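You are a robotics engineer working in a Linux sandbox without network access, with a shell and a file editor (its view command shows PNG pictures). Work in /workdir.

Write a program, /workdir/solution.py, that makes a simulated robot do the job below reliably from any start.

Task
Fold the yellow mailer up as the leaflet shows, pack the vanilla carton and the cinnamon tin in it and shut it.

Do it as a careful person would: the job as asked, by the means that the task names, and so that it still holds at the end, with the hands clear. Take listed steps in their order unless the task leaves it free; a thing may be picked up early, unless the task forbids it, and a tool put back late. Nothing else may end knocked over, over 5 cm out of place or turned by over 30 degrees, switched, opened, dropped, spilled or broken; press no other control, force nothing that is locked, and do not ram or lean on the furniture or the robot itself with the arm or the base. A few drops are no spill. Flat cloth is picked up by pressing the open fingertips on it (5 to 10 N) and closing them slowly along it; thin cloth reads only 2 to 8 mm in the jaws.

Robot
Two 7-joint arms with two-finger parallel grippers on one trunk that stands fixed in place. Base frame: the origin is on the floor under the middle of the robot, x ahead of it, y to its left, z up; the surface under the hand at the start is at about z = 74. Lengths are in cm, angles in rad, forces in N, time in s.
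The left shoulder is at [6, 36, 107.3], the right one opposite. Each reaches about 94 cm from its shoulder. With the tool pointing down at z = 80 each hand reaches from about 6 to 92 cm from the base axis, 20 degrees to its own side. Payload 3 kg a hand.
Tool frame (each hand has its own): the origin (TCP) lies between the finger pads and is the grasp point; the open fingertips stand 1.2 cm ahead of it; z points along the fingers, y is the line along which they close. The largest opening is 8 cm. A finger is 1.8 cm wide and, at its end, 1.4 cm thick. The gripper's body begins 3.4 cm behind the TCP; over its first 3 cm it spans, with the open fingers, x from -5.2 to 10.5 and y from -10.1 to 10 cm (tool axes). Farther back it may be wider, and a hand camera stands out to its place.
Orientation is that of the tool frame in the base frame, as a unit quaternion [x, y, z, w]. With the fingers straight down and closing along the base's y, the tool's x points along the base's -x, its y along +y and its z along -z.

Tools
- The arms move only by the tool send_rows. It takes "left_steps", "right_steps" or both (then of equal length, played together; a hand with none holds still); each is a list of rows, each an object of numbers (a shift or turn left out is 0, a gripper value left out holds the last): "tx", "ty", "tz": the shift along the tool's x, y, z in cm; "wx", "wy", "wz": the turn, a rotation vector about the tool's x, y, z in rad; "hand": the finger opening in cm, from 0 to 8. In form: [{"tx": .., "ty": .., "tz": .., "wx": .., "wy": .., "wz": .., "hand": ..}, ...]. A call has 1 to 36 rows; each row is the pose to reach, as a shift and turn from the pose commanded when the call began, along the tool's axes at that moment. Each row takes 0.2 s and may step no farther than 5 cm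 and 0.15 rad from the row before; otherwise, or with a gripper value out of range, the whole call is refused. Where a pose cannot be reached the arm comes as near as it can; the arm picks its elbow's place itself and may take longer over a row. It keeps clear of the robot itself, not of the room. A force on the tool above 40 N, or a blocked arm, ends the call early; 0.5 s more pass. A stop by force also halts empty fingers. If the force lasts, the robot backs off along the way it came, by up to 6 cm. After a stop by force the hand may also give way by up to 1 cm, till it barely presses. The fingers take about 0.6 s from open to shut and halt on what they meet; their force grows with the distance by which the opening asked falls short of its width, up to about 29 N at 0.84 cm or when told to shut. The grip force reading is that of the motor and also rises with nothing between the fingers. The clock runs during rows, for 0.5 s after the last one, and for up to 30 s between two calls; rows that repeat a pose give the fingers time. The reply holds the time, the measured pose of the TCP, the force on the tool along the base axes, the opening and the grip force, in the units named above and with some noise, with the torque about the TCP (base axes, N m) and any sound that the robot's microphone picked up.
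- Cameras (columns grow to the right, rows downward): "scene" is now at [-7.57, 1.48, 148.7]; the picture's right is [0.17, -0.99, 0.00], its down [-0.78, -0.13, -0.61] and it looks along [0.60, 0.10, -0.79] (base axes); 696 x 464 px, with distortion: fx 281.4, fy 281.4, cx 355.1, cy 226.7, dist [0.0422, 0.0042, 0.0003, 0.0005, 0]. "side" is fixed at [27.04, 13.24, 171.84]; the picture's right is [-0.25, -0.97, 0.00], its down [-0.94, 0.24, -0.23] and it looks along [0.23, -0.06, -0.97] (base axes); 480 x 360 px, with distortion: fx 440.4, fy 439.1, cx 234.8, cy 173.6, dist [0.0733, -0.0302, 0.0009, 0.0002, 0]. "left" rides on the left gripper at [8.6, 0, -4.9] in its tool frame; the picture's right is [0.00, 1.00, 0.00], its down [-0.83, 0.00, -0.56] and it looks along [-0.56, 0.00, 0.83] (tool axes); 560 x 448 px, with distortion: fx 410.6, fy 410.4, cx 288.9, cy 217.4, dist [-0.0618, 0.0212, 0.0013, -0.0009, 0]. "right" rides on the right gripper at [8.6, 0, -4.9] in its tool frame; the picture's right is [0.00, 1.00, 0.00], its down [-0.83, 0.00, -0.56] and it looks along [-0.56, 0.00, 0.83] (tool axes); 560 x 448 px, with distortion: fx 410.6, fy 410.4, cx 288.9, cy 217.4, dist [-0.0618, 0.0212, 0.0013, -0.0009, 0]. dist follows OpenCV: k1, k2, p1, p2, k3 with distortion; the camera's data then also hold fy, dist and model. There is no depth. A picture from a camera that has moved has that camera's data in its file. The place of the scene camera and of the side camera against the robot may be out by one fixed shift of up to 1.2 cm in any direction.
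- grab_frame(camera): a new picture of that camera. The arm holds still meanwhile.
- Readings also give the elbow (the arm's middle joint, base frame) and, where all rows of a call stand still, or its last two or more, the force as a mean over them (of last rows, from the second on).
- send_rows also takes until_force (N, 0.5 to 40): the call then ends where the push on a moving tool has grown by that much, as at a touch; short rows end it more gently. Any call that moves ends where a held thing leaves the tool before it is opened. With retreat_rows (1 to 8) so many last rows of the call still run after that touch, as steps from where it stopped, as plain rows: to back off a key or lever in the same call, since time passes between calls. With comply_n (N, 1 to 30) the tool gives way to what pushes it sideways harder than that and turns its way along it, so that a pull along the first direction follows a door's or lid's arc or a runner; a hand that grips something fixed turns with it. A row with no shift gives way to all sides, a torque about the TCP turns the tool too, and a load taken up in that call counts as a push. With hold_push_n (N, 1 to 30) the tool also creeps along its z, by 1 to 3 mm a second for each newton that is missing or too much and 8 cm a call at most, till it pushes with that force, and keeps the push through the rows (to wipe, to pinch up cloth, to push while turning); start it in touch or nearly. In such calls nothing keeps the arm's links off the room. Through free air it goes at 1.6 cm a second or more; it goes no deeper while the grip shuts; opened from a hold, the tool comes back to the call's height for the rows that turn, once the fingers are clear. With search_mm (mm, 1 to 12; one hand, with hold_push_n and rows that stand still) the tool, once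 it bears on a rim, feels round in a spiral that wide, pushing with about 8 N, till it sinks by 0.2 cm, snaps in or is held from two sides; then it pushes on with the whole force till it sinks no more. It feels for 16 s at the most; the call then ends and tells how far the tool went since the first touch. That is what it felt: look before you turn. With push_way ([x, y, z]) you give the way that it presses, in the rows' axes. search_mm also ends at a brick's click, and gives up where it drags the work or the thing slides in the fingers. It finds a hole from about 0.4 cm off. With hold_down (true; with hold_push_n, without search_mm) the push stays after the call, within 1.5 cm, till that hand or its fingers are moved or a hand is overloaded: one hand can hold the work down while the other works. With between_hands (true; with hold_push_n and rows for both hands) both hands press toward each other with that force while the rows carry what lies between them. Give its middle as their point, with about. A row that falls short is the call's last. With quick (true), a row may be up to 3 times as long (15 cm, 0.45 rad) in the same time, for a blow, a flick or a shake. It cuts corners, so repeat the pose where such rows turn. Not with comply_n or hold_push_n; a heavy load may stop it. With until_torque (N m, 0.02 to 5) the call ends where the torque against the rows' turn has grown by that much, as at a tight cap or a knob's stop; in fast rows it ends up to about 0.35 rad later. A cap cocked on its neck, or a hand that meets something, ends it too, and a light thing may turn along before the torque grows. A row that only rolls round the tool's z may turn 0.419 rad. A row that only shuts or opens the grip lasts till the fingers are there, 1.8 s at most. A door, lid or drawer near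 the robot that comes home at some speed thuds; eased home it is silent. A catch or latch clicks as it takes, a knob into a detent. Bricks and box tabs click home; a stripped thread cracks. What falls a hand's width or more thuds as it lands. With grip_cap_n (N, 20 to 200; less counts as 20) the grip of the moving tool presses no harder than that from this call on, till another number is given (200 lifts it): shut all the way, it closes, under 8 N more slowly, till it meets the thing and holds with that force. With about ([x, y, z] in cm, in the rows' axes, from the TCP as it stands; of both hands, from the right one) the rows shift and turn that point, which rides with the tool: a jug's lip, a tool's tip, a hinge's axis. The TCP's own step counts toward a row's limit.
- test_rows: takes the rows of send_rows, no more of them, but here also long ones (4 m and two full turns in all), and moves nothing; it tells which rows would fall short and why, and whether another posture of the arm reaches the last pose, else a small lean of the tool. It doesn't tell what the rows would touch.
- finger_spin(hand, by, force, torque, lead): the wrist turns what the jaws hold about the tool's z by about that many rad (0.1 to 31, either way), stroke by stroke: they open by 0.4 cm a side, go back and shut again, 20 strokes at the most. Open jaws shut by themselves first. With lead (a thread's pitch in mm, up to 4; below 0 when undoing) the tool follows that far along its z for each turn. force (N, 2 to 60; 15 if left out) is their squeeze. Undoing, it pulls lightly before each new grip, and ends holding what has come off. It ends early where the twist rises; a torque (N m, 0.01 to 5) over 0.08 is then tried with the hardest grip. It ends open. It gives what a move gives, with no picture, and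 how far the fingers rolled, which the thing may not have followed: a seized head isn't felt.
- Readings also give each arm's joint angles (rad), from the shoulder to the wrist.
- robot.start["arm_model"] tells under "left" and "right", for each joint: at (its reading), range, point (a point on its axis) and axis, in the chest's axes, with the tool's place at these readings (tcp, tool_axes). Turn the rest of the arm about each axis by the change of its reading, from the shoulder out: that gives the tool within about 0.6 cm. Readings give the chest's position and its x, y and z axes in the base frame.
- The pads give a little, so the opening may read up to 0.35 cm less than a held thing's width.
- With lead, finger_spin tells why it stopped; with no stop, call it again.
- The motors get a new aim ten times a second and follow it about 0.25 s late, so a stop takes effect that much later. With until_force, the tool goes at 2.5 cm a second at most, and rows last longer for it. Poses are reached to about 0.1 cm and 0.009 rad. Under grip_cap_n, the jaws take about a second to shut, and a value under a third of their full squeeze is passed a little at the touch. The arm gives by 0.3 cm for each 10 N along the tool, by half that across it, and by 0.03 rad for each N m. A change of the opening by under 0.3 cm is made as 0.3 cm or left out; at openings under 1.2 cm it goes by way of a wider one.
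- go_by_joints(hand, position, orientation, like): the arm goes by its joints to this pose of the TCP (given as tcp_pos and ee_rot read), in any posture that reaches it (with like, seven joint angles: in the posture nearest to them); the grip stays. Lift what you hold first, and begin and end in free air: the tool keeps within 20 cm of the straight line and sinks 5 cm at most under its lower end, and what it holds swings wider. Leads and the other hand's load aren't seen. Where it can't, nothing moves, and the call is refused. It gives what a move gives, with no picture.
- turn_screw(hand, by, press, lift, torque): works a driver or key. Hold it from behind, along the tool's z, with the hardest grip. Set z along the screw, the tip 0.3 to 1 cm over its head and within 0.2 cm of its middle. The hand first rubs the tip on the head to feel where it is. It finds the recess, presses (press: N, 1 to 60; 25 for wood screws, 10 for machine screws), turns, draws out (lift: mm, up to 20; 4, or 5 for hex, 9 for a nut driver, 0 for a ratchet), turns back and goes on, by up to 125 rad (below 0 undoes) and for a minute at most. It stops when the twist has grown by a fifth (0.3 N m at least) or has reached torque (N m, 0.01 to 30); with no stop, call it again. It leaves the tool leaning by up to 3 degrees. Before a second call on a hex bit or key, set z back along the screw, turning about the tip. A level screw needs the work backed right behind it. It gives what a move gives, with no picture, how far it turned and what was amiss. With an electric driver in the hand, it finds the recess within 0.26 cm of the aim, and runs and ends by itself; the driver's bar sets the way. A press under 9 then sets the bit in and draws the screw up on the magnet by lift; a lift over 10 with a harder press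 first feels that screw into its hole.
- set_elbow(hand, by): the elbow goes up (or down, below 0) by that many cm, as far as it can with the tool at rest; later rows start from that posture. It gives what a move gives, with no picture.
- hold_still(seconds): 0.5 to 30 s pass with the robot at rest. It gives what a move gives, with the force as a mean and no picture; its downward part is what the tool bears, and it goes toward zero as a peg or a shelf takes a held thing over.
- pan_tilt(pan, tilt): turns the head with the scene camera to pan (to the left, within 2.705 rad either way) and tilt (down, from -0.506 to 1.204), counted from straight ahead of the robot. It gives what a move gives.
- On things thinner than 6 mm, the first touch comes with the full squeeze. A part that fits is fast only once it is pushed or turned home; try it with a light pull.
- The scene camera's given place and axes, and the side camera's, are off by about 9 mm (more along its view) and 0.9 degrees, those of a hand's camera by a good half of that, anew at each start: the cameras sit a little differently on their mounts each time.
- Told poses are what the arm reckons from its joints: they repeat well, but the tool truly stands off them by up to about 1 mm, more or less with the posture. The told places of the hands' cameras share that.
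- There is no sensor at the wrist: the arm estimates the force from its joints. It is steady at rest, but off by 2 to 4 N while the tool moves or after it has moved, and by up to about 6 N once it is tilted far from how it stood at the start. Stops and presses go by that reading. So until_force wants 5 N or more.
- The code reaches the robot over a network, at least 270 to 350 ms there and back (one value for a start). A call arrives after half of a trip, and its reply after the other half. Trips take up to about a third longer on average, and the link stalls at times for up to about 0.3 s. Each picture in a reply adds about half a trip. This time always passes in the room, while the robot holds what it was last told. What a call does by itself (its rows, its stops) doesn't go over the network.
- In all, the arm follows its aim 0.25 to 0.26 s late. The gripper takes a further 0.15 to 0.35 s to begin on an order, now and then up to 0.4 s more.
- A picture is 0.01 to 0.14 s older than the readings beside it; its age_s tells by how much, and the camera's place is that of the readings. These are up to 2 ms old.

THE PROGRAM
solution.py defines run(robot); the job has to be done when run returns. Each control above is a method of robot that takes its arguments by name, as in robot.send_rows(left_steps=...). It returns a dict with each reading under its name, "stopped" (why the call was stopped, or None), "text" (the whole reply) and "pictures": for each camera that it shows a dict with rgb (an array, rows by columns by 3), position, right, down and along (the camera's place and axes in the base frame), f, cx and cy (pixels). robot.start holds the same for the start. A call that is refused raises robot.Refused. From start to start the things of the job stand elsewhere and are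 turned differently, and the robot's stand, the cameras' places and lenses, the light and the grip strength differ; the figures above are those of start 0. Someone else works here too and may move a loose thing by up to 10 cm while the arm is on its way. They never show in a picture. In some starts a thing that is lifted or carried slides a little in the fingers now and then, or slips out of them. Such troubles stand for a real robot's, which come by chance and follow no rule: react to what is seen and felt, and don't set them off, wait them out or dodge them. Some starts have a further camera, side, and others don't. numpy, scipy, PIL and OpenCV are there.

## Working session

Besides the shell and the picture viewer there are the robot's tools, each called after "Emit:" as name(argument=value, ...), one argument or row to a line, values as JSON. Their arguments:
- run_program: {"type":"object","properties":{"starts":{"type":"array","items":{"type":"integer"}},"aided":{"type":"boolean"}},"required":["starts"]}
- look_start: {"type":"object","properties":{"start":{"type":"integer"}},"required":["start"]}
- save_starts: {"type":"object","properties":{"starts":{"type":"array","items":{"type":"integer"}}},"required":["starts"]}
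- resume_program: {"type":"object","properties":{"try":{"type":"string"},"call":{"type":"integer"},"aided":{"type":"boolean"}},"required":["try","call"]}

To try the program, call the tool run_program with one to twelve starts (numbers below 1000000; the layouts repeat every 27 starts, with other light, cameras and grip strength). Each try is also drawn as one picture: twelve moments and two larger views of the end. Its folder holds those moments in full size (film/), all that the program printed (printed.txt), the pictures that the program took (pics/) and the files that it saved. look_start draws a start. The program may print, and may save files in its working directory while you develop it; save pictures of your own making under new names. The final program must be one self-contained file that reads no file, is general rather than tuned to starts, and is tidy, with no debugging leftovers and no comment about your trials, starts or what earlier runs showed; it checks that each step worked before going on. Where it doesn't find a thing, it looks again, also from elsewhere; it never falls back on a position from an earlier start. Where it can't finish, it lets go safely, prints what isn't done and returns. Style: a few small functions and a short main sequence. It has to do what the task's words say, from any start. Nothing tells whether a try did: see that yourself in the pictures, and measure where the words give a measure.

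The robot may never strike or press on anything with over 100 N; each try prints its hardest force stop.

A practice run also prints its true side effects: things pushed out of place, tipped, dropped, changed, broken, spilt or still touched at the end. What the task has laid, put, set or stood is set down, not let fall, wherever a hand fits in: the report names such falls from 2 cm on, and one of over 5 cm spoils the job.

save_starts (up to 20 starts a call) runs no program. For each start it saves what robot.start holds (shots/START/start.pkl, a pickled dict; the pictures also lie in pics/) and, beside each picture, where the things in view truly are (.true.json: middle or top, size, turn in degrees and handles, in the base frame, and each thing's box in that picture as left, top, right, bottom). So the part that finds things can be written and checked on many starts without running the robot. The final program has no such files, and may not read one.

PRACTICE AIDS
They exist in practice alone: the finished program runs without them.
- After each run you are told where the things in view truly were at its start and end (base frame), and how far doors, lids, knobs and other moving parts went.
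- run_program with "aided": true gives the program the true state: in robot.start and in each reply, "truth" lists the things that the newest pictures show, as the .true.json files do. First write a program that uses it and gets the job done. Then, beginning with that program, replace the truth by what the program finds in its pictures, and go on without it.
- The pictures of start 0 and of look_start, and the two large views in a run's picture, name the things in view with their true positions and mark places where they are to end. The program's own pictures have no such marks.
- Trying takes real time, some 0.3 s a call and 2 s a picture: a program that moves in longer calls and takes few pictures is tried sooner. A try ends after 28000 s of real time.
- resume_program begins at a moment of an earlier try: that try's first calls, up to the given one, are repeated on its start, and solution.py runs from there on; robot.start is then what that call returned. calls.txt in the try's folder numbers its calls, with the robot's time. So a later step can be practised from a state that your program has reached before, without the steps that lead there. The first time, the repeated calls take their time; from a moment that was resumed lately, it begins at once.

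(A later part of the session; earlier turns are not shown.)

View /workdir/v/hand.png

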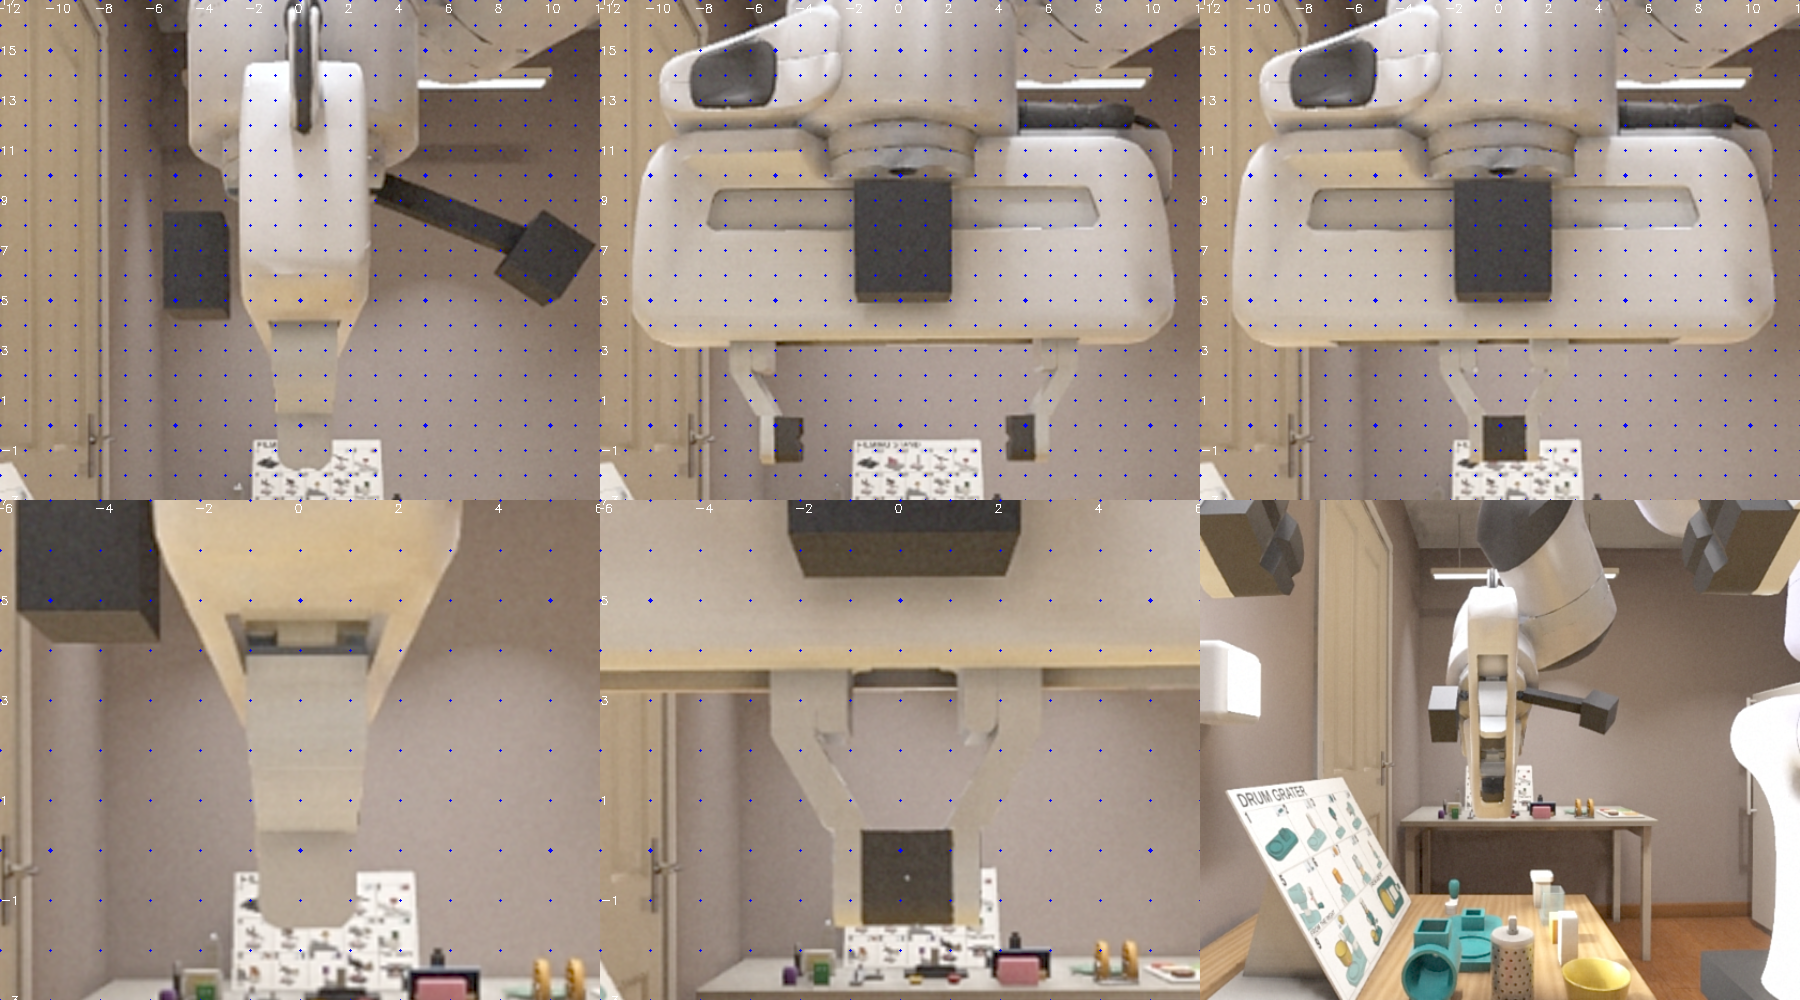

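```bash
cd /workdir
cat > dev/lib1.py <<'E'
import numpy as np, cv2, pickle
from scipy.spatial.transform import Rotation as Rot
DOWN=np.diag([-1.,1.,-1.])
rad=np.radians
def Rz(a): return Rot.from_rotvec([0,0,a]).as_matrix()
def Rv(v): return Rot.from_rotvec(v).as_matrix()
def unit(v):
    v=np.array(v,float); return v/np.linalg.norm(v)
def ori(z,x):
    z=unit(z); x=unit(np.array(x,float)-z*(z@np.array(x,float))); return np.stack([x,np.cross(z,x),z],1)
class Arms:
    def __init__(s,robot):
        s.r=robot; s.last=robot.start; s.cmd={}; s.T={}
        for h in ('left','right'): s.sync(h)
        s.note(robot.start)
    def note(s,r):
        for t in r.get('truth',[]) if isinstance(r.get('truth'),list) else r.get('truth',{}).get('things',[]): s.T[t['name']]=dict(t,t=r['t'])
    def meas(s,h): return (np.array(s.last[h+'_tcp_pos'],float),Rot.from_quat(s.last[h+'_ee_rot']).as_matrix())
    def sync(s,h): s.cmd[h]=s.meas(h)
    def dense(s,h,way,step,turn=0.13):
        p0,R0=s.cmd[h]; out=[]
        for w in way:
            p,R=np.array(w[0],float),w[1]; g=w[2] if len(w)>2 else None
            v=Rot.from_matrix(R0.T@R).as_rotvec()
            n=int(max(1,np.ceil(np.linalg.norm(p-p0)/step-1e-6),np.ceil(np.linalg.norm(v)/turn-1e-6)))
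            out+=[(p0+(p-p0)*i/n,R0@Rv(v*i/n),g) for i in range(1,n+1)]
            p0,R0=p,R
        return out
    def go(s,step=4.0,**kw):
        ways={h:s.dense(h,kw.pop(h),step) for h in ('left','right') if h in kw}
        n=max(map(len,ways.values()))
        for h in ways: ways[h]+=[ways[h][-1]]*(n-len(ways[h]))
        for i in range(0,n,36):
            a={}
            for h,w in ways.items():
                p0,R0=s.cmd[h]; a[h+'_steps']=[]
                for p,R,g in w[i:i+36]:
                    r=dict(zip(('tx','ty','tz','wx','wy','wz'),map(float,[*(R0.T@(p-p0)),*Rot.from_matrix(R0.T@R).as_rotvec()])))
                    if g is not None: r['hand']=float(g)
                    a[h+'_steps'].append(r)
                s.cmd[h]=(p,R)
            s.last=s.r.send_rows(**a,**kw); s.note(s.last)
            extra=[l for l in s.last['text'].split('\n') if not l.startswith(('left_','right_','t:','chest','head','left joints','right joints'))]
            if extra: print('  !',s.last['t'],extra)
            if s.last['stopped'] or 'hold_push_n' in kw:
                for h in ways: s.sync(h)
                if s.last['stopped']: break
        for h in ways:
            e=np.linalg.norm(s.meas(h)[0]-s.cmd[h][0])
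            if e>0.5: print('  off',h,round(e,2))
        return s.last
    def joints(s,h,p,R,**kw):
        s.last=s.r.go_by_joints(hand=h,position=[float(x) for x in p],orientation=[float(x) for x in Rot.from_matrix(R).as_quat()],**kw); s.sync(h)
    def grab(s,cam,name=None):
        r=s.r.grab_frame(camera=cam); s.note(r); pic=r['pictures'][cam]
        if cam in s.cmd: pic['tool']=s.meas(cam)
        pic['truth']=dict(s.T)
        if name: pickle.dump(pic,open(name+'.pkl','wb'))
        return pic
    def ang(s,tag=''):
        t=max(v['t'] for v in s.T.values()); m=s.T['yellow mailer']
        print(tag,t,'box',m['centre'],m['yaw'],m['tilt'],m['t']==t,{''.join(w[0] for w in n.split()[2:]):v['now'] for n,v in sorted(s.T.items()) if 'now' in v and 'mailer' in n and v['t']==t and abs(v['now'])>0.5})
    def F(s,h): return s.last[h+'_contact_force']
class Fr:
    def __init__(s,x,y,yaw,z=74.0): s.o=np.array([x,y,z]); s.R=Rz(yaw)
    def p(s,p): return s.o+s.R@np.array(p,float)
    def inv(s,p): return s.R.T@(np.array(p,float)-s.o)
    def tip(s,p,z=(0,0,-1),x=(0,-1,0),g=None,at=(0,0,1.2)):
        R=s.R@ori(z,x); return (s.p(p)-R@np.array(at,float),R,g)
def truefr(A):
    m=A.T['yellow mailer']; return Fr(m['centre'][0],m['centre'][1],rad(m['yaw']))
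E
cat dev/lib1.py > solution.py; cat >> solution.py <<'E'
def run(robot):
    A=Arms(robot); M=truefr(A); A.ang()
    zl=(0,-0.35,-1)
    A.go(left=[M.tip((-3,3,12),zl,(0,1,0),4)],right=[M.tip((14,-14,12),x=(1,0,0),g=0)])
    A.go(left=[M.tip((-3,3,1.5),zl,(0,1,0),4)])
    A.go(left=[M.tip((-3,3,-0.5),zl,(0,1,0))],step=0.3,until_force=6); print(M.inv(A.meas('left')[0]),A.F('left'))
    A.go(left=[A.cmd['left']]*4,hold_push_n=10,hold_down=True); print(M.inv(A.meas('left')[0]),A.F('left'))
    X=(1,0,0)
    A.go(right=[M.tip((5,-14,10),x=X),M.tip((5,-14,1),x=X)])
    A.go(right=[M.tip((5,-14,-0.5),x=X)],step=0.3,until_force=6); print(M.inv(A.meas('right')[0]),A.F('right'))
    z0=M.inv(A.meas('right')[0])[2]-1.2; print('z0',z0)
    A.go(right=[M.tip((5,-14,0.5),x=X),M.tip((5,-13.2,z0+0.1),x=X)]); print(M.inv(A.meas('right')[0]),A.F('right'))
    A.go(right=[M.tip((5,-12.5,z0+0.1),x=X)],step=0.2); print(M.inv(A.meas('right')[0]),A.F('right'))
    A.grab('side'); A.ang()
    for a in (5,10,20,30,45):
        r=5.7; A.go(right=[M.tip((5,-5.4-r*np.cos(rad(a))-1.4,z0+0.1+r*np.sin(rad(a))*0.9),x=X)],step=0.3); print(a,M.inv(A.meas('right')[0]).round(2),A.F('right'),A.F('left'))
        A.ang()
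    A.grab('right','e1')
    A.go(right=[M.tip((5,-14,4),x=X)]); A.ang('rel')
    A.grab('side'); A.ang()
    A.grab('scene'); A.ang()
E
```

```text
(no output)
```

Emit:
run_program(
  starts=[22],
  aided=true,
)

```text
start 22: the program crashed; ended at 18 s after 9 calls; force stops 0; side effects: gift mailer is still touched; gift mailer front is still touched; picture: runs/005_start22/film.png
truly, at the start (base frame, cm): yellow mailer middle [51.7, -6.1, 74.1], turned -86.0 degrees; vanilla carton middle [58.1, 21.1, 74.8], turned 19.0 degrees; yellow mailer inside top [52.1, -6.1, 74.3], turned -86.0 degrees; cinnamon tin middle [72.9, -24.5, 74.8], turned -99.0 degrees; yellow mailer left inner wall middle [50.4, 12.2, 74.1], turned to 0.0 degrees (shut 90.0, open 0.0); yellow mailer left wall top middle [50.7, 9.0, 74.1], turned to 0.0 degrees (shut 90.0, open 0.0); yellow mailer right inner wall middle [52.9, -24.4, 74.1], turned to 0.0 degrees (shut 90.0, open 0.0); yellow mailer left back ear middle [59.1, 5.3, 74.1], turned to 0.0 degrees (shut 90.0, open 0.0); yellow mailer right wall top middle [52.7, -21.1, 74.1], turned to 0.0 degrees (shut 90.0, open 0.0); yellow mailer left outer wall middle [50.9, 5.7, 74.1], turned to -0.0 degrees (shut 90.0, open 0.0); yellow mailer right back ear middle [60.6, -16.4, 74.1], turned to 0.0 degrees (shut 90.0, open 0.0); yellow mailer right outer wall middle [52.4, -17.9, 74.1], turned to -0.0 degrees (shut 90.0, open 0.0); yellow mailer left lid wing middle [67.6, 4.9, 74.1], turned to 0.0 degrees (shut 90.0, open 0.0); yellow mailer right lid wing middle [68.9, -14.8, 74.1], turned to 0.0 degrees (shut 90.0, open 0.0); yellow mailer left front ear middle [42.7, 4.2, 74.1], turned to -0.0 degrees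 (shut 90.0, open 0.0); yellow mailer right front ear middle [44.2, -17.5, 74.1], turned to -0.0 degrees (shut 90.0, open 0.0)
truly, at the end (base frame, cm): yellow mailer middle [51.7, -6.1, 74.1], turned -86.0 degrees; vanilla carton middle [58.1, 21.1, 74.8], turned 19.0 degrees; yellow mailer inside top [52.1, -6.1, 74.3], turned -86.0 degrees; cinnamon tin middle [72.9, -24.5, 74.8], turned -99.0 degrees; yellow mailer back wall middle [60.0, -5.5, 74.2], turned to 0.0 degrees (shut 90.0, open 0.0); yellow mailer front wall middle [43.4, -6.7, 74.1], turned to -0.0 degrees (shut 90.0, open 0.0); yellow mailer right front ear middle [44.2, -17.5, 74.2], turned to 0.0 degrees (shut 90.0, open 0.0); yellow mailer left back ear middle [59.1, 5.3, 74.2], turned to 0.0 degrees (shut 90.0, open 0.0); yellow mailer left outer wall middle [50.9, 5.7, 74.2], turned to 0.0 degrees (shut 90.0, open 0.0); yellow mailer left wall top middle [50.6, 8.9, 74.2], turned to -0.0 degrees (shut 90.0, open 0.0); yellow mailer lid middle [68.2, -5.0, 74.2], turned to 0.0 degrees (shut 90.0, open 0.0); yellow mailer left front ear middle [42.7, 4.2, 74.2], turned to 0.0 degrees (shut 90.0, open 0.0); yellow mailer right outer wall middle [52.5, -17.9, 74.2], turned to 0.0 degrees (shut 90.0, open 0.0); yellow mailer right back ear middle [60.6, -16.4, 74.2], turned to 0.0 degrees (shut 90.0, open 0.0); yellow mailer left lid wing middle [67.6, 4.9, 74.2], turned to 0.0 degrees (shut 90.0, open 0.0); yellow mailer left inner wall middle [50.4, 12.2, 74.2], turned to -0.0 degrees (shut 90.0, open 0.0)
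truly, parts that move: yellow mailer left inner wall turns from 90 (shut) to 0 (open) degrees: 0 at the start, 0 to 0 on the way, -0 at the end; yellow mailer left wall top turns from 90 (shut) to 0 (open) degrees: 0 at the start, 0 to 0 on the way, -0 at the end; yellow mailer right inner wall turns from 90 (shut) to 0 (open) degrees: 0 at the start, 0 to 0 on the way, 0 at the end; yellow mailer left back ear turns from 90 (shut) to 0 (open) degrees: 0 at the start, 0 to 0 on the way, 0 at the end; yellow mailer right wall top turns from 90 (shut) to 0 (open) degrees: 0 at the start, 0 to 0 on the way, 0 at the end; yellow mailer left outer wall turns from 90 (shut) to 0 (open) degrees: -0 at the start, -0 to -0 on the way, 0 at the end; yellow mailer right back ear turns from 90 (shut) to 0 (open) degrees: 0 at the start, 0 to 0 on the way, 0 at the end; yellow mailer right outer wall turns from 90 (shut) to 0 (open) degrees: -0 at the start, -0 to -0 on the way, 0 at the end
 0.0 box [51.7, -6.1, 74.1] -86.0 0 True {}
  ! 9.0 ["stopped in row 5 (left hand): the force on the tool changed by as much as was asked; the commanded pose now lies on the row's line, as far along as the tool got"]
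[-2.94694027  3.44395747  1.75      ] [-1.4, -0.7, 0.2]
[-2.94903296  3.41403055  1.73      ] [-1.0, 1.1, 10.6]
  ! 14.7 ["stopped in row 5 (right hand): the force on the tool changed by as much as was asked; the commanded pose now lies on the row's line, as far along as the tool got"]
[  5.06453049 -14.01742954   1.23      ] [0.1, 0.1, 5.0]
z0 0.0300000000000038
[  4.94286683 -13.17689521   1.29      ] [-1.0, 0.2, 0.8]
[  4.97265238 -12.60758614   1.34      ] [-5.4, -0.8, 0.2]
Traceback (most recent call last):
  File "solution.py", line 85, in run
    A.grab('side'); A.ang()
    ~~~~~~^^^^^^^^
  File "solution.py", line 55, in grab
    r=s.r.grab_frame(camera=cam); s.note(r); pic=r['pictures'][cam]
                                  ~~~~~~^^^
  File "solution.py", line 17, in note
    for t in r.get('truth',[]) if isinstance(r.get('truth'),list) else r.get('truth',{}).get('things',[]): s.T[t['name']]=dict(t,t=r['t'])
                                                                                                                                   ~^^^^^
KeyError: 't'
```

```bash
cd /workdir; sed -i "s/dict(t,t=r\['t'\])/dict(t,t=s.last['t'])/; s/if extra: print('  !',s.last\['t'\],extra)/if extra: print('  !',s.last['t'],[e[:110] for e in extra])/" dev/lib1.py solution.py; grep -n "s.last\['t'\]" solution.py | head
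```

```text
17:        for t in r.get('truth',[]) if isinstance(r.get('truth'),list) else r.get('truth',{}).get('things',[]): s.T[t['name']]=dict(t,t=s.last['t'])
44:            if extra: print('  !',s.last['t'],[e[:110] for e in extra])
```

Emit:
resume_program(
  try="005_start22",
  call=0,
  aided=true,
)

```text
refused: call: 1 to 9 in that try
```

Emit:
run_program(
  starts=[22],
  aided=true,
)

```text
start 22: the program ran to its end; ended at 29 s after 18 calls; force stops 1, the hardest at 40 N; side effects: gift mailer is still touched; picture: runs/006_start22/film.png
truly, at the start (base frame, cm): yellow mailer middle [51.7, -6.1, 74.1], turned -86.0 degrees; vanilla carton middle [58.1, 21.1, 74.8], turned 19.0 degrees; yellow mailer inside top [52.1, -6.1, 74.3], turned -86.0 degrees; cinnamon tin middle [72.9, -24.5, 74.8], turned -99.0 degrees; yellow mailer left inner wall middle [50.4, 12.2, 74.1], turned to 0.0 degrees (shut 90.0, open 0.0); yellow mailer left wall top middle [50.7, 9.0, 74.1], turned to 0.0 degrees (shut 90.0, open 0.0); yellow mailer right inner wall middle [52.9, -24.4, 74.1], turned to 0.0 degrees (shut 90.0, open 0.0); yellow mailer left back ear middle [59.1, 5.3, 74.1], turned to 0.0 degrees (shut 90.0, open 0.0); yellow mailer right wall top middle [52.7, -21.1, 74.1], turned to 0.0 degrees (shut 90.0, open 0.0); yellow mailer left outer wall middle [50.9, 5.7, 74.1], turned to -0.0 degrees (shut 90.0, open 0.0); yellow mailer right back ear middle [60.6, -16.4, 74.1], turned to 0.0 degrees (shut 90.0, open 0.0); yellow mailer right outer wall middle [52.4, -17.9, 74.1], turned to -0.0 degrees (shut 90.0, open 0.0); yellow mailer left lid wing middle [67.6, 4.9, 74.1], turned to 0.0 degrees (shut 90.0, open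 0.0); yellow mailer right lid wing middle [68.9, -14.8, 74.1], turned to 0.0 degrees (shut 90.0, open 0.0); yellow mailer left front ear middle [42.7, 4.2, 74.1], turned to -0.0 degrees (shut 90.0, open 0.0); yellow mailer right front ear middle [44.2, -17.5, 74.1], turned to -0.0 degrees (shut 90.0, open 0.0)
truly, at the end (base frame, cm): yellow mailer middle [51.9, -6.0, 74.1], turned -86.0 degrees; vanilla carton middle [58.1, 21.1, 74.8], turned 19.0 degrees; yellow mailer inside top [52.3, -6.0, 74.3], turned -86.0 degrees; cinnamon tin middle [72.9, -24.5, 74.8], turned -99.0 degrees; yellow mailer back wall middle [60.3, -5.5, 74.1], turned to -0.0 degrees (shut 90.0, open 0.0); yellow mailer front wall middle [43.6, -6.6, 74.2], turned to 0.0 degrees (shut 90.0, open 0.0); yellow mailer left outer wall middle [51.1, 5.7, 74.2], turned to 0.0 degrees (shut 90.0, open 0.0); yellow mailer left back ear middle [59.4, 5.4, 74.2], turned to 0.0 degrees (shut 90.0, open 0.0); yellow mailer right front ear middle [44.5, -17.5, 74.2], turned to 0.0 degrees (shut 90.0, open 0.0); yellow mailer left wall top middle [50.9, 9.0, 74.2], turned to -0.0 degrees (shut 90.0, open 0.0); yellow mailer lid middle [68.4, -4.9, 74.1], turned to 0.0 degrees (shut 90.0, open 0.0); yellow mailer left front ear middle [43.0, 4.2, 74.2], turned to 0.0 degrees (shut 90.0, open 0.0); yellow mailer right back ear middle [60.9, -16.3, 74.2], turned to 0.0 degrees (shut 90.0, open 0.0); yellow mailer right outer wall middle [52.8, -17.8, 74.2], turned to 0.0 degrees (shut 90.0, open 0.0); yellow mailer left lid wing middle [67.8, 4.9, 74.2], turned to 0.0 degrees (shut 90.0, open 0.0); yellow mailer left inner wall middle [50.7, 12.2, 74.2], turned to -0.0 degrees (shut 90.0, open 0.0)
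truly, parts that move: yellow mailer left inner wall turns from 90 (shut) to 0 (open) degrees: 0 at the start, 0 to 0 on the way, -0 at the end; yellow mailer left wall top turns from 90 (shut) to 0 (open) degrees: 0 at the start, 0 to 0 on the way, -0 at the end; yellow mailer right inner wall turns from 90 (shut) to 0 (open) degrees: 0 at the start, 0 to 0 on the way, 0 at the end; yellow mailer left back ear turns from 90 (shut) to 0 (open) degrees: 0 at the start, 0 to 0 on the way, 0 at the end; yellow mailer right wall top turns from 90 (shut) to 0 (open) degrees: 0 at the start, 0 to 0 on the way, -0 at the end; yellow mailer left outer wall turns from 90 (shut) to 0 (open) degrees: -0 at the start, -0 to -0 on the way, 0 at the end; yellow mailer right back ear turns from 90 (shut) to 0 (open) degrees: 0 at the start, 0 to 0 on the way, 0 at the end; yellow mailer right outer wall turns from 90 (shut) to 0 (open) degrees: -0 at the start, -0 to -0 on the way, 0 at the end
 0.0 box [51.7, -6.1, 74.1] -86.0 0 True {}
  ! 9.1 ['stopped in row 5 (left hand): the force on the tool changed by as much as was asked; the commanded pose now li']
[-2.95042809  3.39407927  1.75      ] [-1.4, -0.4, 0.2]
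[-2.94115002  3.38340606  1.72      ] [-1.8, 1.5, 12.1]
  ! 14.7 ['stops so far: 1, the hardest at 40 N', 'stopped in row 5 (right hand): the force on the tool passed its limit at 40 N (the readings are from after the']
[  5.00237421 -13.90281454   1.26      ] [0.4, 0.2, 0.7]
z0 0.06000000000000494
  ! 15.9 ['stops so far: 1, the hardest at 40 N']
[  4.97000349 -13.21889047   1.31      ] [-0.2, -0.2, 0.1]
  ! 17.6 ['stops so far: 1, the hardest at 40 N']
[  5.03159892 -12.48139064   1.29      ] [-2.0, -1.4, -0.8]
 17.6 box [51.9, -6.0, 74.1] -86.0 0 True {}
  ! 19.5 ['stops so far: 1, the hardest at 40 N']
5 [  5.01 -12.49   1.76] [0.0, -0.3, -0.8] [-1.2, 0.0, 0.7]
 19.5 box [51.9, -6.0, 74.1] -86.0 0 True {}
  ! 20.7 ['stops so far: 1, the hardest at 40 N']
10 [  5.   -12.39   2.26] [0.3, -0.3, -1.4] [-1.4, -0.2, 0.7]
 20.7 box [51.9, -6.0, 74.1] -86.0 0 True {}
  ! 22.4 ['stops so far: 1, the hardest at 40 N']
20 [  5.05 -12.2    3.1 ] [-0.6, -0.1, -2.0] [-1.7, 0.0, 0.8]
 22.4 box [51.9, -6.0, 74.1] -86.0 0 True {}
  ! 24.1 ['stops so far: 1, the hardest at 40 N']
30 [  5.03 -11.77   3.92] [-0.8, -0.5, -1.5] [-1.5, -0.2, 0.5]
 24.1 box [51.9, -6.0, 74.1] -86.0 0 True {}
  ! 26.0 ['stops so far: 1, the hardest at 40 N']
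45 [  5.08 -10.85   4.97] [-1.1, 0.5, -0.6] [-1.6, -0.1, 0.8]
 26.0 box [51.9, -6.0, 74.1] -86.0 0 True {}
  ! 27.6 ['stops so far: 1, the hardest at 40 N']
rel 27.6 box [51.9, -6.0, 74.1] -86.0 0 True {}
 27.6 box [51.9, -6.0, 74.1] -86.0 0 True {}
 27.6 box [51.9, -6.0, 74.1] -86.0 0 True {}
```

```bash
cd /workdir; sed -i "s/'left joints','right joints'))\]/'left joints','right joints','stops so far'))]/" dev/lib1.py; cat dev/lib1.py > solution.py; cat >> solution.py <<'E'
def run(robot):
    A=Arms(robot); M=truefr(A); A.ang()
    zl=(0,-0.35,-1)
    A.go(left=[M.tip((-3,3,12),zl,(0,1,0),4)],right=[M.tip((14,-14,12),x=(1,0,0),g=0)])
    A.go(left=[M.tip((-3,3,0.9),zl,(0,1,0),4)])
    A.go(left=[M.tip((-3,3,0.25),zl,(0,1,0))],step=0.1); print(M.inv(A.meas('left')[0]),A.F('left'))
    X=(1,0,0)
    A.go(right=[M.tip((5,-14,10),x=X),M.tip((5,-14,0.4),x=X)])
    for z in (0.2,0.1,0,-0.1):
        A.go(right=[M.tip((5,-14,z),x=X)]*2); print(z,M.inv(A.meas('right')[0]).round(2),A.F('right'))
    for r0 in (5.75,5.6,5.45):
        A.grab('side'); M=truefr(A)
        A.go(right=[M.tip((5,-14,0.5),x=X),M.tip((5,-13.2,0.1),x=X)])
        for a in (0,5,10,20,30):
            r=r0; A.go(right=[M.tip((5,-5.4-r*np.cos(rad(a))-1.4,0.08+r*np.sin(rad(a))*0.9),x=X)],step=0.2); print(r0,a,M.inv(A.meas('right')[0]).round(2),A.F('right'),A.F('left'))
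            if a in (10,30): A.grab('side'); A.ang()
        if A.T['yellow mailer front wall']['now']>10: break
    A.grab('left','e1')
    for a in (45,60,90):
        A.go(right=[M.tip((5,-5.4-5.5*np.cos(rad(a))-1.4,min(4,5.5*np.sin(rad(a))*0.9)),x=X)],step=0.5); A.grab('side'); A.ang(a); print(A.F('right'))
    A.go(right=[M.tip((5,-14,4),x=X)]); A.ang('rel')
    A.grab('side'); A.ang()
    A.last=robot.hold_still(seconds=10)
    A.grab('side'); A.ang()
E
```

```text
(no output)
```

Emit:
run_program(
  starts=[22],
  aided=true,
)

```text
start 22: the program ran to its end; ended at 72 s after 46 calls; force stops 1, the hardest at 40 N; side effects: gift mailer is still touched; picture: runs/007_start22/film.png
truly, at the start (base frame, cm): yellow mailer middle [51.7, -6.1, 74.1], turned -86.0 degrees; vanilla carton middle [58.1, 21.1, 74.8], turned 19.0 degrees; yellow mailer inside top [52.1, -6.1, 74.3], turned -86.0 degrees; cinnamon tin middle [72.9, -24.5, 74.8], turned -99.0 degrees; yellow mailer left inner wall middle [50.4, 12.2, 74.1], turned to 0.0 degrees (shut 90.0, open 0.0); yellow mailer left wall top middle [50.7, 9.0, 74.1], turned to 0.0 degrees (shut 90.0, open 0.0); yellow mailer right inner wall middle [52.9, -24.4, 74.1], turned to 0.0 degrees (shut 90.0, open 0.0); yellow mailer left back ear middle [59.1, 5.3, 74.1], turned to 0.0 degrees (shut 90.0, open 0.0); yellow mailer right wall top middle [52.7, -21.1, 74.1], turned to 0.0 degrees (shut 90.0, open 0.0); yellow mailer left outer wall middle [50.9, 5.7, 74.1], turned to -0.0 degrees (shut 90.0, open 0.0); yellow mailer right back ear middle [60.6, -16.4, 74.1], turned to 0.0 degrees (shut 90.0, open 0.0); yellow mailer right outer wall middle [52.4, -17.9, 74.1], turned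 to -0.0 degrees (shut 90.0, open 0.0); yellow mailer left lid wing middle [67.6, 4.9, 74.1], turned to 0.0 degrees (shut 90.0, open 0.0); yellow mailer right lid wing middle [68.9, -14.8, 74.1], turned to 0.0 degrees (shut 90.0, open 0.0); yellow mailer left front ear middle [42.7, 4.2, 74.1], turned to -0.0 degrees (shut 90.0, open 0.0); yellow mailer right front ear middle [44.2, -17.5, 74.1], turned to -0.0 degrees (shut 90.0, open 0.0)
truly, at the end (base frame, cm): yellow mailer middle [52.2, -6.1, 74.1], turned -85.0 degrees; vanilla carton middle [58.1, 21.1, 74.8], turned 19.0 degrees; yellow mailer inside top [52.6, -6.0, 74.3], turned -85.0 degrees; cinnamon tin middle [72.9, -24.5, 74.8], turned -99.0 degrees; yellow mailer back wall middle [60.5, -5.4, 74.1], turned to -0.0 degrees (shut 90.0, open 0.0); yellow mailer front wall middle [43.9, -6.7, 74.2], turned to 0.0 degrees (shut 90.0, open 0.0); yellow mailer left outer wall middle [51.3, 5.7, 74.2], turned to 0.5 degrees (shut 90.0, open 0.0); yellow mailer left back ear middle [59.5, 5.4, 74.2], turned to 0.0 degrees (shut 90.0, open 0.0); yellow mailer right front ear middle [44.8, -17.5, 74.2], turned to 0.0 degrees (shut 90.0, open 0.0); yellow mailer left wall top middle [51.0, 9.0, 74.2], turned to -0.0 degrees (shut 90.0, open 0.0); yellow mailer lid middle [68.7, -4.8, 74.2], turned to 0.0 degrees (shut 90.0, open 0.0); yellow mailer left front ear middle [43.1, 4.1, 74.2], turned to 0.0 degrees (shut 90.0, open 0.0); yellow mailer right back ear middle [61.2, -16.2, 74.2], turned to 0.0 degrees (shut 90.0, open 0.0); yellow mailer right outer wall middle [53.1, -17.8, 74.2], turned to 0.4 degrees (shut 90.0, open 0.0); yellow mailer left inner wall middle [50.7, 12.2, 74.2], turned to -0.0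 degrees (shut 90.0, open 0.0); yellow mailer right wall top middle [53.4, -21.1, 74.2], turned to -0.0 degrees (shut 90.0, open 0.0)
truly, parts that move: yellow mailer left inner wall turns from 90 (shut) to 0 (open) degrees: 0 at the start, 0 to 0 on the way, -0 at the end; yellow mailer left wall top turns from 90 (shut) to 0 (open) degrees: 0 at the start, 0 to 0 on the way, -0 at the end; yellow mailer right inner wall turns from 90 (shut) to 0 (open) degrees: 0 at the start, 0 to 0 on the way, 0 at the end; yellow mailer left back ear turns from 90 (shut) to 0 (open) degrees: 0 at the start, 0 to 0 on the way, 0 at the end; yellow mailer right wall top turns from 90 (shut) to 0 (open) degrees: 0 at the start, 0 to 0 on the way, -0 at the end; yellow mailer left outer wall turns from 90 (shut) to 0 (open) degrees: -0 at the start, -0 to 1.1 on the way, 0.5 at the end; yellow mailer right back ear turns from 90 (shut) to 0 (open) degrees: 0 at the start, 0 to 0 on the way, 0 at the end; yellow mailer right outer wall turns from 90 (shut) to 0 (open) degrees: -0 at the start, -0 to 0.7 on the way, 0.4 at the end
 0.0 box [51.7, -6.1, 74.1] -86.0 0 True {}
[-2.92908168  3.41263542  1.74      ] [-2.6, -0.4, 6.1]
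0.2 [  5.   -13.99   1.42] [1.2, 0.1, 1.3]
0.1 [  5.02 -14.     1.29] [1.5, 0.0, 1.0]
0 [  5.02 -14.03   1.24] [0.8, -0.6, 1.2]
-0.1 [  5.02 -14.03   1.24] [0.7, -0.9, 2.8]
5.75 0 [  4.98 -12.6    1.32] [-2.6, -1.3, 0.0] [-1.6, 0.1, 7.8]
5.75 5 [  4.96 -12.56   1.71] [-1.7, -1.6, -2.2] [-0.9, 0.0, 7.3]
5.75 10 [  4.98 -12.5    2.12] [-1.4, -0.2, -3.6] [-0.6, -0.4, 7.6]
 23.2 box [51.8, -6.1, 74.2] -86.0 1 True {'bw': 0.9, 'fw': 3.5}
5.75 20 [  4.99 -12.22   3.04] [0.5, -0.2, -0.8] [-0.3, -0.6, 7.7]
5.75 30 [  4.97 -11.76   3.88] [-0.5, -0.1, -0.8] [-0.2, -0.3, 7.4]
 27.6 box [51.8, -6.1, 74.1] -86.0 0 True {'fw': 0.9}
5.6 0 [  5.04 -12.53   1.24] [-5.0, -1.9, 0.8] [0.4, -0.3, 7.2]
5.6 5 [  5.03 -12.48   1.64] [-2.3, -2.6, -2.2] [1.3, -0.1, 7.1]
5.6 10 [  5.07 -12.42   2.06] [-2.1, -2.2, -2.1] [0.9, 0.1, 7.4]
 34.9 box [51.9, -6.1, 74.3] -86.0 1 True {'bw': 1.5, 'fw': 4.0}
5.6 20 [  5.08 -12.31   2.89] [-4.4, -1.5, -2.7] [1.2, 0.1, 9.1]
5.6 30 [  5.1  -11.96   3.66] [-7.4, -1.2, -2.4] [4.3, 0.5, 9.1]
 39.1 box [52.1, -6.1, 74.7] -85.0 6 True {'bw': 5.9, 'fw': 7.6, 'low': 1.1, 'row': 0.7}
  ! 41.4 ['stopped in row 2 (left hand): the force on the tool passed its limit at 40 N (the readings are from after the ']
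5.45 0 [  4.98 -12.34   1.51] [-3.4, -0.8, 7.3] [-0.5, -0.4, -0.8]
5.45 5 [  5.01 -12.24   1.76] [0.2, -0.3, -0.9] [-0.6, -0.4, -0.8]
5.45 10 [  5.02 -12.25   2.18] [0.6, -0.6, -1.5] [-1.0, -0.3, -0.6]
 46.9 box [52.1, -6.0, 74.2] -85.0 0 True {'low': 0.6}
5.45 20 [  4.96 -11.93   2.98] [0.2, -0.6, -0.8] [-0.9, -0.5, -0.8]
5.45 30 [  5.01 -11.52   3.77] [-0.6, -0.5, -1.2] [-0.8, -0.6, -0.7]
 51.2 box [52.1, -6.1, 74.1] -85.0 0 True {'low': 0.6}
45 53.7 box [52.1, -6.1, 74.1] -85.0 0 True {'low': 0.6}
[-0.8, 0.3, -1.4]
60 55.7 box [52.1, -6.1, 74.1] -85.0 0 True {}
[-1.2, -0.1, -0.4]
90 58.3 box [52.2, -6.1, 74.1] -85.0 0 True {}
[-1.4, 0.4, -0.9]
rel 60.1 box [52.2, -6.1, 74.2] -85.0 0 True {}
 60.1 box [52.2, -6.1, 74.1] -85.0 0 True {}
 71.4 box [52.2, -6.1, 74.1] -85.0 0 True {}
```

```bash
cd /workdir; cat dev/lib1.py > solution.py; cat >> solution.py <<'E'
def run(robot):
    A=Arms(robot); M=truefr(A); A.ang()
    zl=(0,-0.6,-1)
    A.go(left=[M.tip((-3,-3.5,12),zl,(0,1,0),4)],right=[M.tip((14,-14,12),x=(1,0,0),g=0)])
    A.go(left=[M.tip((-3,-3.5,1.0),zl,(0,1,0),4)])
    A.go(left=[M.tip((-3,-3.5,0.5),zl,(0,1,0))],step=0.1); print(M.inv(A.meas('left')[0]),A.F('left'))
    A.go(left=[M.tip((-3,-3.5,0.1),zl,(0,1,0))],step=0.1); print(M.inv(A.meas('left')[0]),A.F('left'))
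    X=(1,0,0); Z=(0,0,-1)
    A.go(right=[M.tip((9,-14,10),x=X),M.tip((7,-14,0.4),x=X)])
    A.go(right=[M.tip((7,-13.2,0.1),x=X)])
    r=5.55
    for a in (0,5,10,20,30,40,50):
        A.go(right=[M.tip((7,-5.4-r*np.cos(rad(a))-1.4,0.08+r*np.sin(rad(a))*0.95),x=X)],step=0.2); print(a,M.inv(A.meas('right')[0]).round(2),A.F('right'),A.F('left'))
        if a>5: A.grab('side'); A.ang()
    A.grab('left','e1')
    A.go(right=[M.tip((7,-14,4),x=X)],step=1); A.grab('side'); A.ang('rel')
    A.last=robot.hold_still(seconds=10)
    A.grab('side'); A.ang()
E
```

```text
(no output)
```

Emit:
run_program(
  starts=[22],
  aided=true,
)

```text
start 22: the program ran to its end; ended at 43 s after 23 calls; force stops 0; side effects: gift mailer is still touched; picture: runs/008_start22/film.png
truly, at the start (base frame, cm): yellow mailer middle [51.7, -6.1, 74.1], turned -86.0 degrees; vanilla carton middle [58.1, 21.1, 74.8], turned 19.0 degrees; yellow mailer inside top [52.1, -6.1, 74.3], turned -86.0 degrees; cinnamon tin middle [72.9, -24.5, 74.8], turned -99.0 degrees; yellow mailer left inner wall middle [50.4, 12.2, 74.1], turned to 0.0 degrees (shut 90.0, open 0.0); yellow mailer left wall top middle [50.7, 9.0, 74.1], turned to 0.0 degrees (shut 90.0, open 0.0); yellow mailer right inner wall middle [52.9, -24.4, 74.1], turned to 0.0 degrees (shut 90.0, open 0.0); yellow mailer left back ear middle [59.1, 5.3, 74.1], turned to 0.0 degrees (shut 90.0, open 0.0); yellow mailer right wall top middle [52.7, -21.1, 74.1], turned to 0.0 degrees (shut 90.0, open 0.0); yellow mailer left outer wall middle [50.9, 5.7, 74.1], turned to -0.0 degrees (shut 90.0, open 0.0); yellow mailer right back ear middle [60.6, -16.4, 74.1], turned to 0.0 degrees (shut 90.0,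 open 0.0); yellow mailer right outer wall middle [52.4, -17.9, 74.1], turned to -0.0 degrees (shut 90.0, open 0.0); yellow mailer left lid wing middle [67.6, 4.9, 74.1], turned to 0.0 degrees (shut 90.0, open 0.0); yellow mailer right lid wing middle [68.9, -14.8, 74.1], turned to 0.0 degrees (shut 90.0, open 0.0); yellow mailer left front ear middle [42.7, 4.2, 74.1], turned to -0.0 degrees (shut 90.0, open 0.0); yellow mailer right front ear middle [44.2, -17.5, 74.1], turned to -0.0 degrees (shut 90.0, open 0.0)
truly, at the end (base frame, cm): yellow mailer middle [51.9, -6.1, 74.1], turned -86.0 degrees; vanilla carton middle [58.1, 21.1, 74.8], turned 19.0 degrees; yellow mailer inside top [52.3, -6.0, 74.3], turned -86.0 degrees; cinnamon tin middle [72.9, -24.5, 74.8], turned -99.0 degrees; yellow mailer front wall middle [43.6, -6.7, 74.2], turned to 0.0 degrees (shut 90.0, open 0.0); yellow mailer right front ear middle [44.5, -17.5, 74.2], turned to 0.0 degrees (shut 90.0, open 0.0); yellow mailer left outer wall middle [51.0, 5.7, 74.2], turned to 0.0 degrees (shut 90.0, open 0.0); yellow mailer left front ear middle [42.9, 4.1, 74.2], turned to 0.0 degrees (shut 90.0, open 0.0); yellow mailer back wall middle [60.2, -5.4, 74.1], turned to -0.0 degrees (shut 90.0, open 0.0); yellow mailer left wall top middle [50.7, 9.0, 74.2], turned to -0.0 degrees (shut 90.0, open 0.0); yellow mailer right outer wall middle [52.8, -17.8, 74.2], turned to 0.0 degrees (shut 90.0, open 0.0); yellow mailer left inner wall middle [50.5, 12.2, 74.2], turned to -0.0 degrees (shut 90.0, open 0.0); yellow mailer right wall top middle [53.0, -21.1, 74.2], turned to -0.0 degrees (shut 90.0, open 0.0); yellow mailer right back ear middle [60.9, -16.3, 74.2], turned to 0.0 degrees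 (shut 90.0, open 0.0); yellow mailer right inner wall middle [53.3, -24.3, 74.2], turned to -0.0 degrees (shut 90.0, open 0.0); yellow mailer lid middle [68.4, -4.8, 74.1], turned to -0.0 degrees (shut 90.0, open 0.0)
truly, parts that move: yellow mailer left inner wall turns from 90 (shut) to 0 (open) degrees: 0 at the start, 0 to 0 on the way, -0 at the end; yellow mailer left wall top turns from 90 (shut) to 0 (open) degrees: 0 at the start, 0 to 0 on the way, -0 at the end; yellow mailer right inner wall turns from 90 (shut) to 0 (open) degrees: 0 at the start, 0 to 0 on the way, -0 at the end; yellow mailer left back ear turns from 90 (shut) to 0 (open) degrees: 0 at the start, 0 to 0 on the way, 0 at the end; yellow mailer right wall top turns from 90 (shut) to 0 (open) degrees: 0 at the start, 0 to 0 on the way, -0 at the end; yellow mailer left outer wall turns from 90 (shut) to 0 (open) degrees: -0 at the start, -0 to -0 on the way, 0 at the end; yellow mailer right back ear turns from 90 (shut) to 0 (open) degrees: 0 at the start, 0 to 0 on the way, 0 at the end; yellow mailer right outer wall turns from 90 (shut) to 0 (open) degrees: -0 at the start, -0 to -0 on the way, 0 at the end
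 0.0 box [51.7, -6.1, 74.1] -86.0 0 True {}
[-2.93540954 -2.84215954  1.79      ] [-4.3, 0.6, 6.0]
  off left 0.66
[-2.9254339 -2.8428571  1.78     ] [-5.4, 2.7, 13.9]
0 [  7.04 -12.46   1.3 ] [-4.3, -2.6, 1.4] [-3.1, 1.8, 13.1]
5 [  7.07 -12.41   1.66] [-3.2, -0.5, -2.5] [-2.8, 1.9, 13.1]
10 [  7.   -12.37   2.09] [-2.0, -1.8, -2.6] [-2.9, 1.9, 13.2]
 18.4 box [51.8, -6.1, 74.1] -86.0 0 True {'fw': 6.2}
20 [  6.96 -11.97   3.09] [-0.4, -0.4, -1.2] [-3.6, 0.3, 14.9]
 20.8 box [51.9, -6.1, 74.1] -86.0 0 True {}
30 [  6.98 -11.68   3.95] [0.2, -0.2, -1.9] [-3.8, 0.6, 15.2]
 23.1 box [51.9, -6.1, 74.1] -86.0 0 True {}
40 [  7.03 -11.11   4.69] [-0.1, -0.1, -0.8] [-3.8, 0.6, 15.2]
 25.6 box [51.9, -6.1, 74.1] -86.0 0 True {}
50 [  7.02 -10.47   5.28] [-2.9, -0.9, -1.1] [-2.3, -0.5, 14.7]
 28.2 box [51.9, -6.1, 74.1] -86.0 0 True {}
rel 31.2 box [51.9, -6.1, 74.1] -86.0 0 True {}
 42.6 box [51.9, -6.1, 74.1] -86.0 0 True {}
```

```bash
cd /workdir; cat dev/lib1.py > solution.py; cat >> solution.py <<'E'
def run(robot):
    A=Arms(robot); A.grab('side'); M=truefr(A); A.ang()
    X=(1,0,0); Z=(0,0,-1)
    def fw(tag): A.grab('side'); A.ang(tag); print('    ',M.inv(A.meas('right')[0]).round(2),A.F('right'),A.F('left'))
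    for r in (5.3,5.1):
        A.go(right=[M.tip((7,-14,3),x=X),M.tip((7,-14,0.4),x=X),M.tip((7,-13.2,0.1),x=X)])
        P=lambda a: M.tip((7,-5.4-r*np.cos(rad(a))-1.4,0.04+r*np.sin(rad(a))),x=X)
        A.go(right=[P(0)],step=0.2); fw(0)
        A.go(right=[P(a) for a in (3,6,10,15,20)]); fw(20)
        A.go(right=[P(a) for a in (25,30,35,40)]); fw(40)
        A.grab('left','e1')
        A.go(right=[M.tip((7,-14,3.5),x=X)],step=0.5); fw('rel')
        if A.T['yellow mailer front wall']['now']>5: break
    A.last=robot.hold_still(seconds=10); fw('10s')
    for y,z in ((-10,2),(-8.5,3),(-6.8,3)):
        A.go(right=[M.tip((7,-14,0.3),x=X),M.tip((7,-12,0.3),x=X),M.tip((7,y,z),x=X)],step=0.5); fw(y)
        A.go(right=[M.tip((7,-14,z),x=X)],step=1); fw('rel')
E
```

```text
(no output)
```

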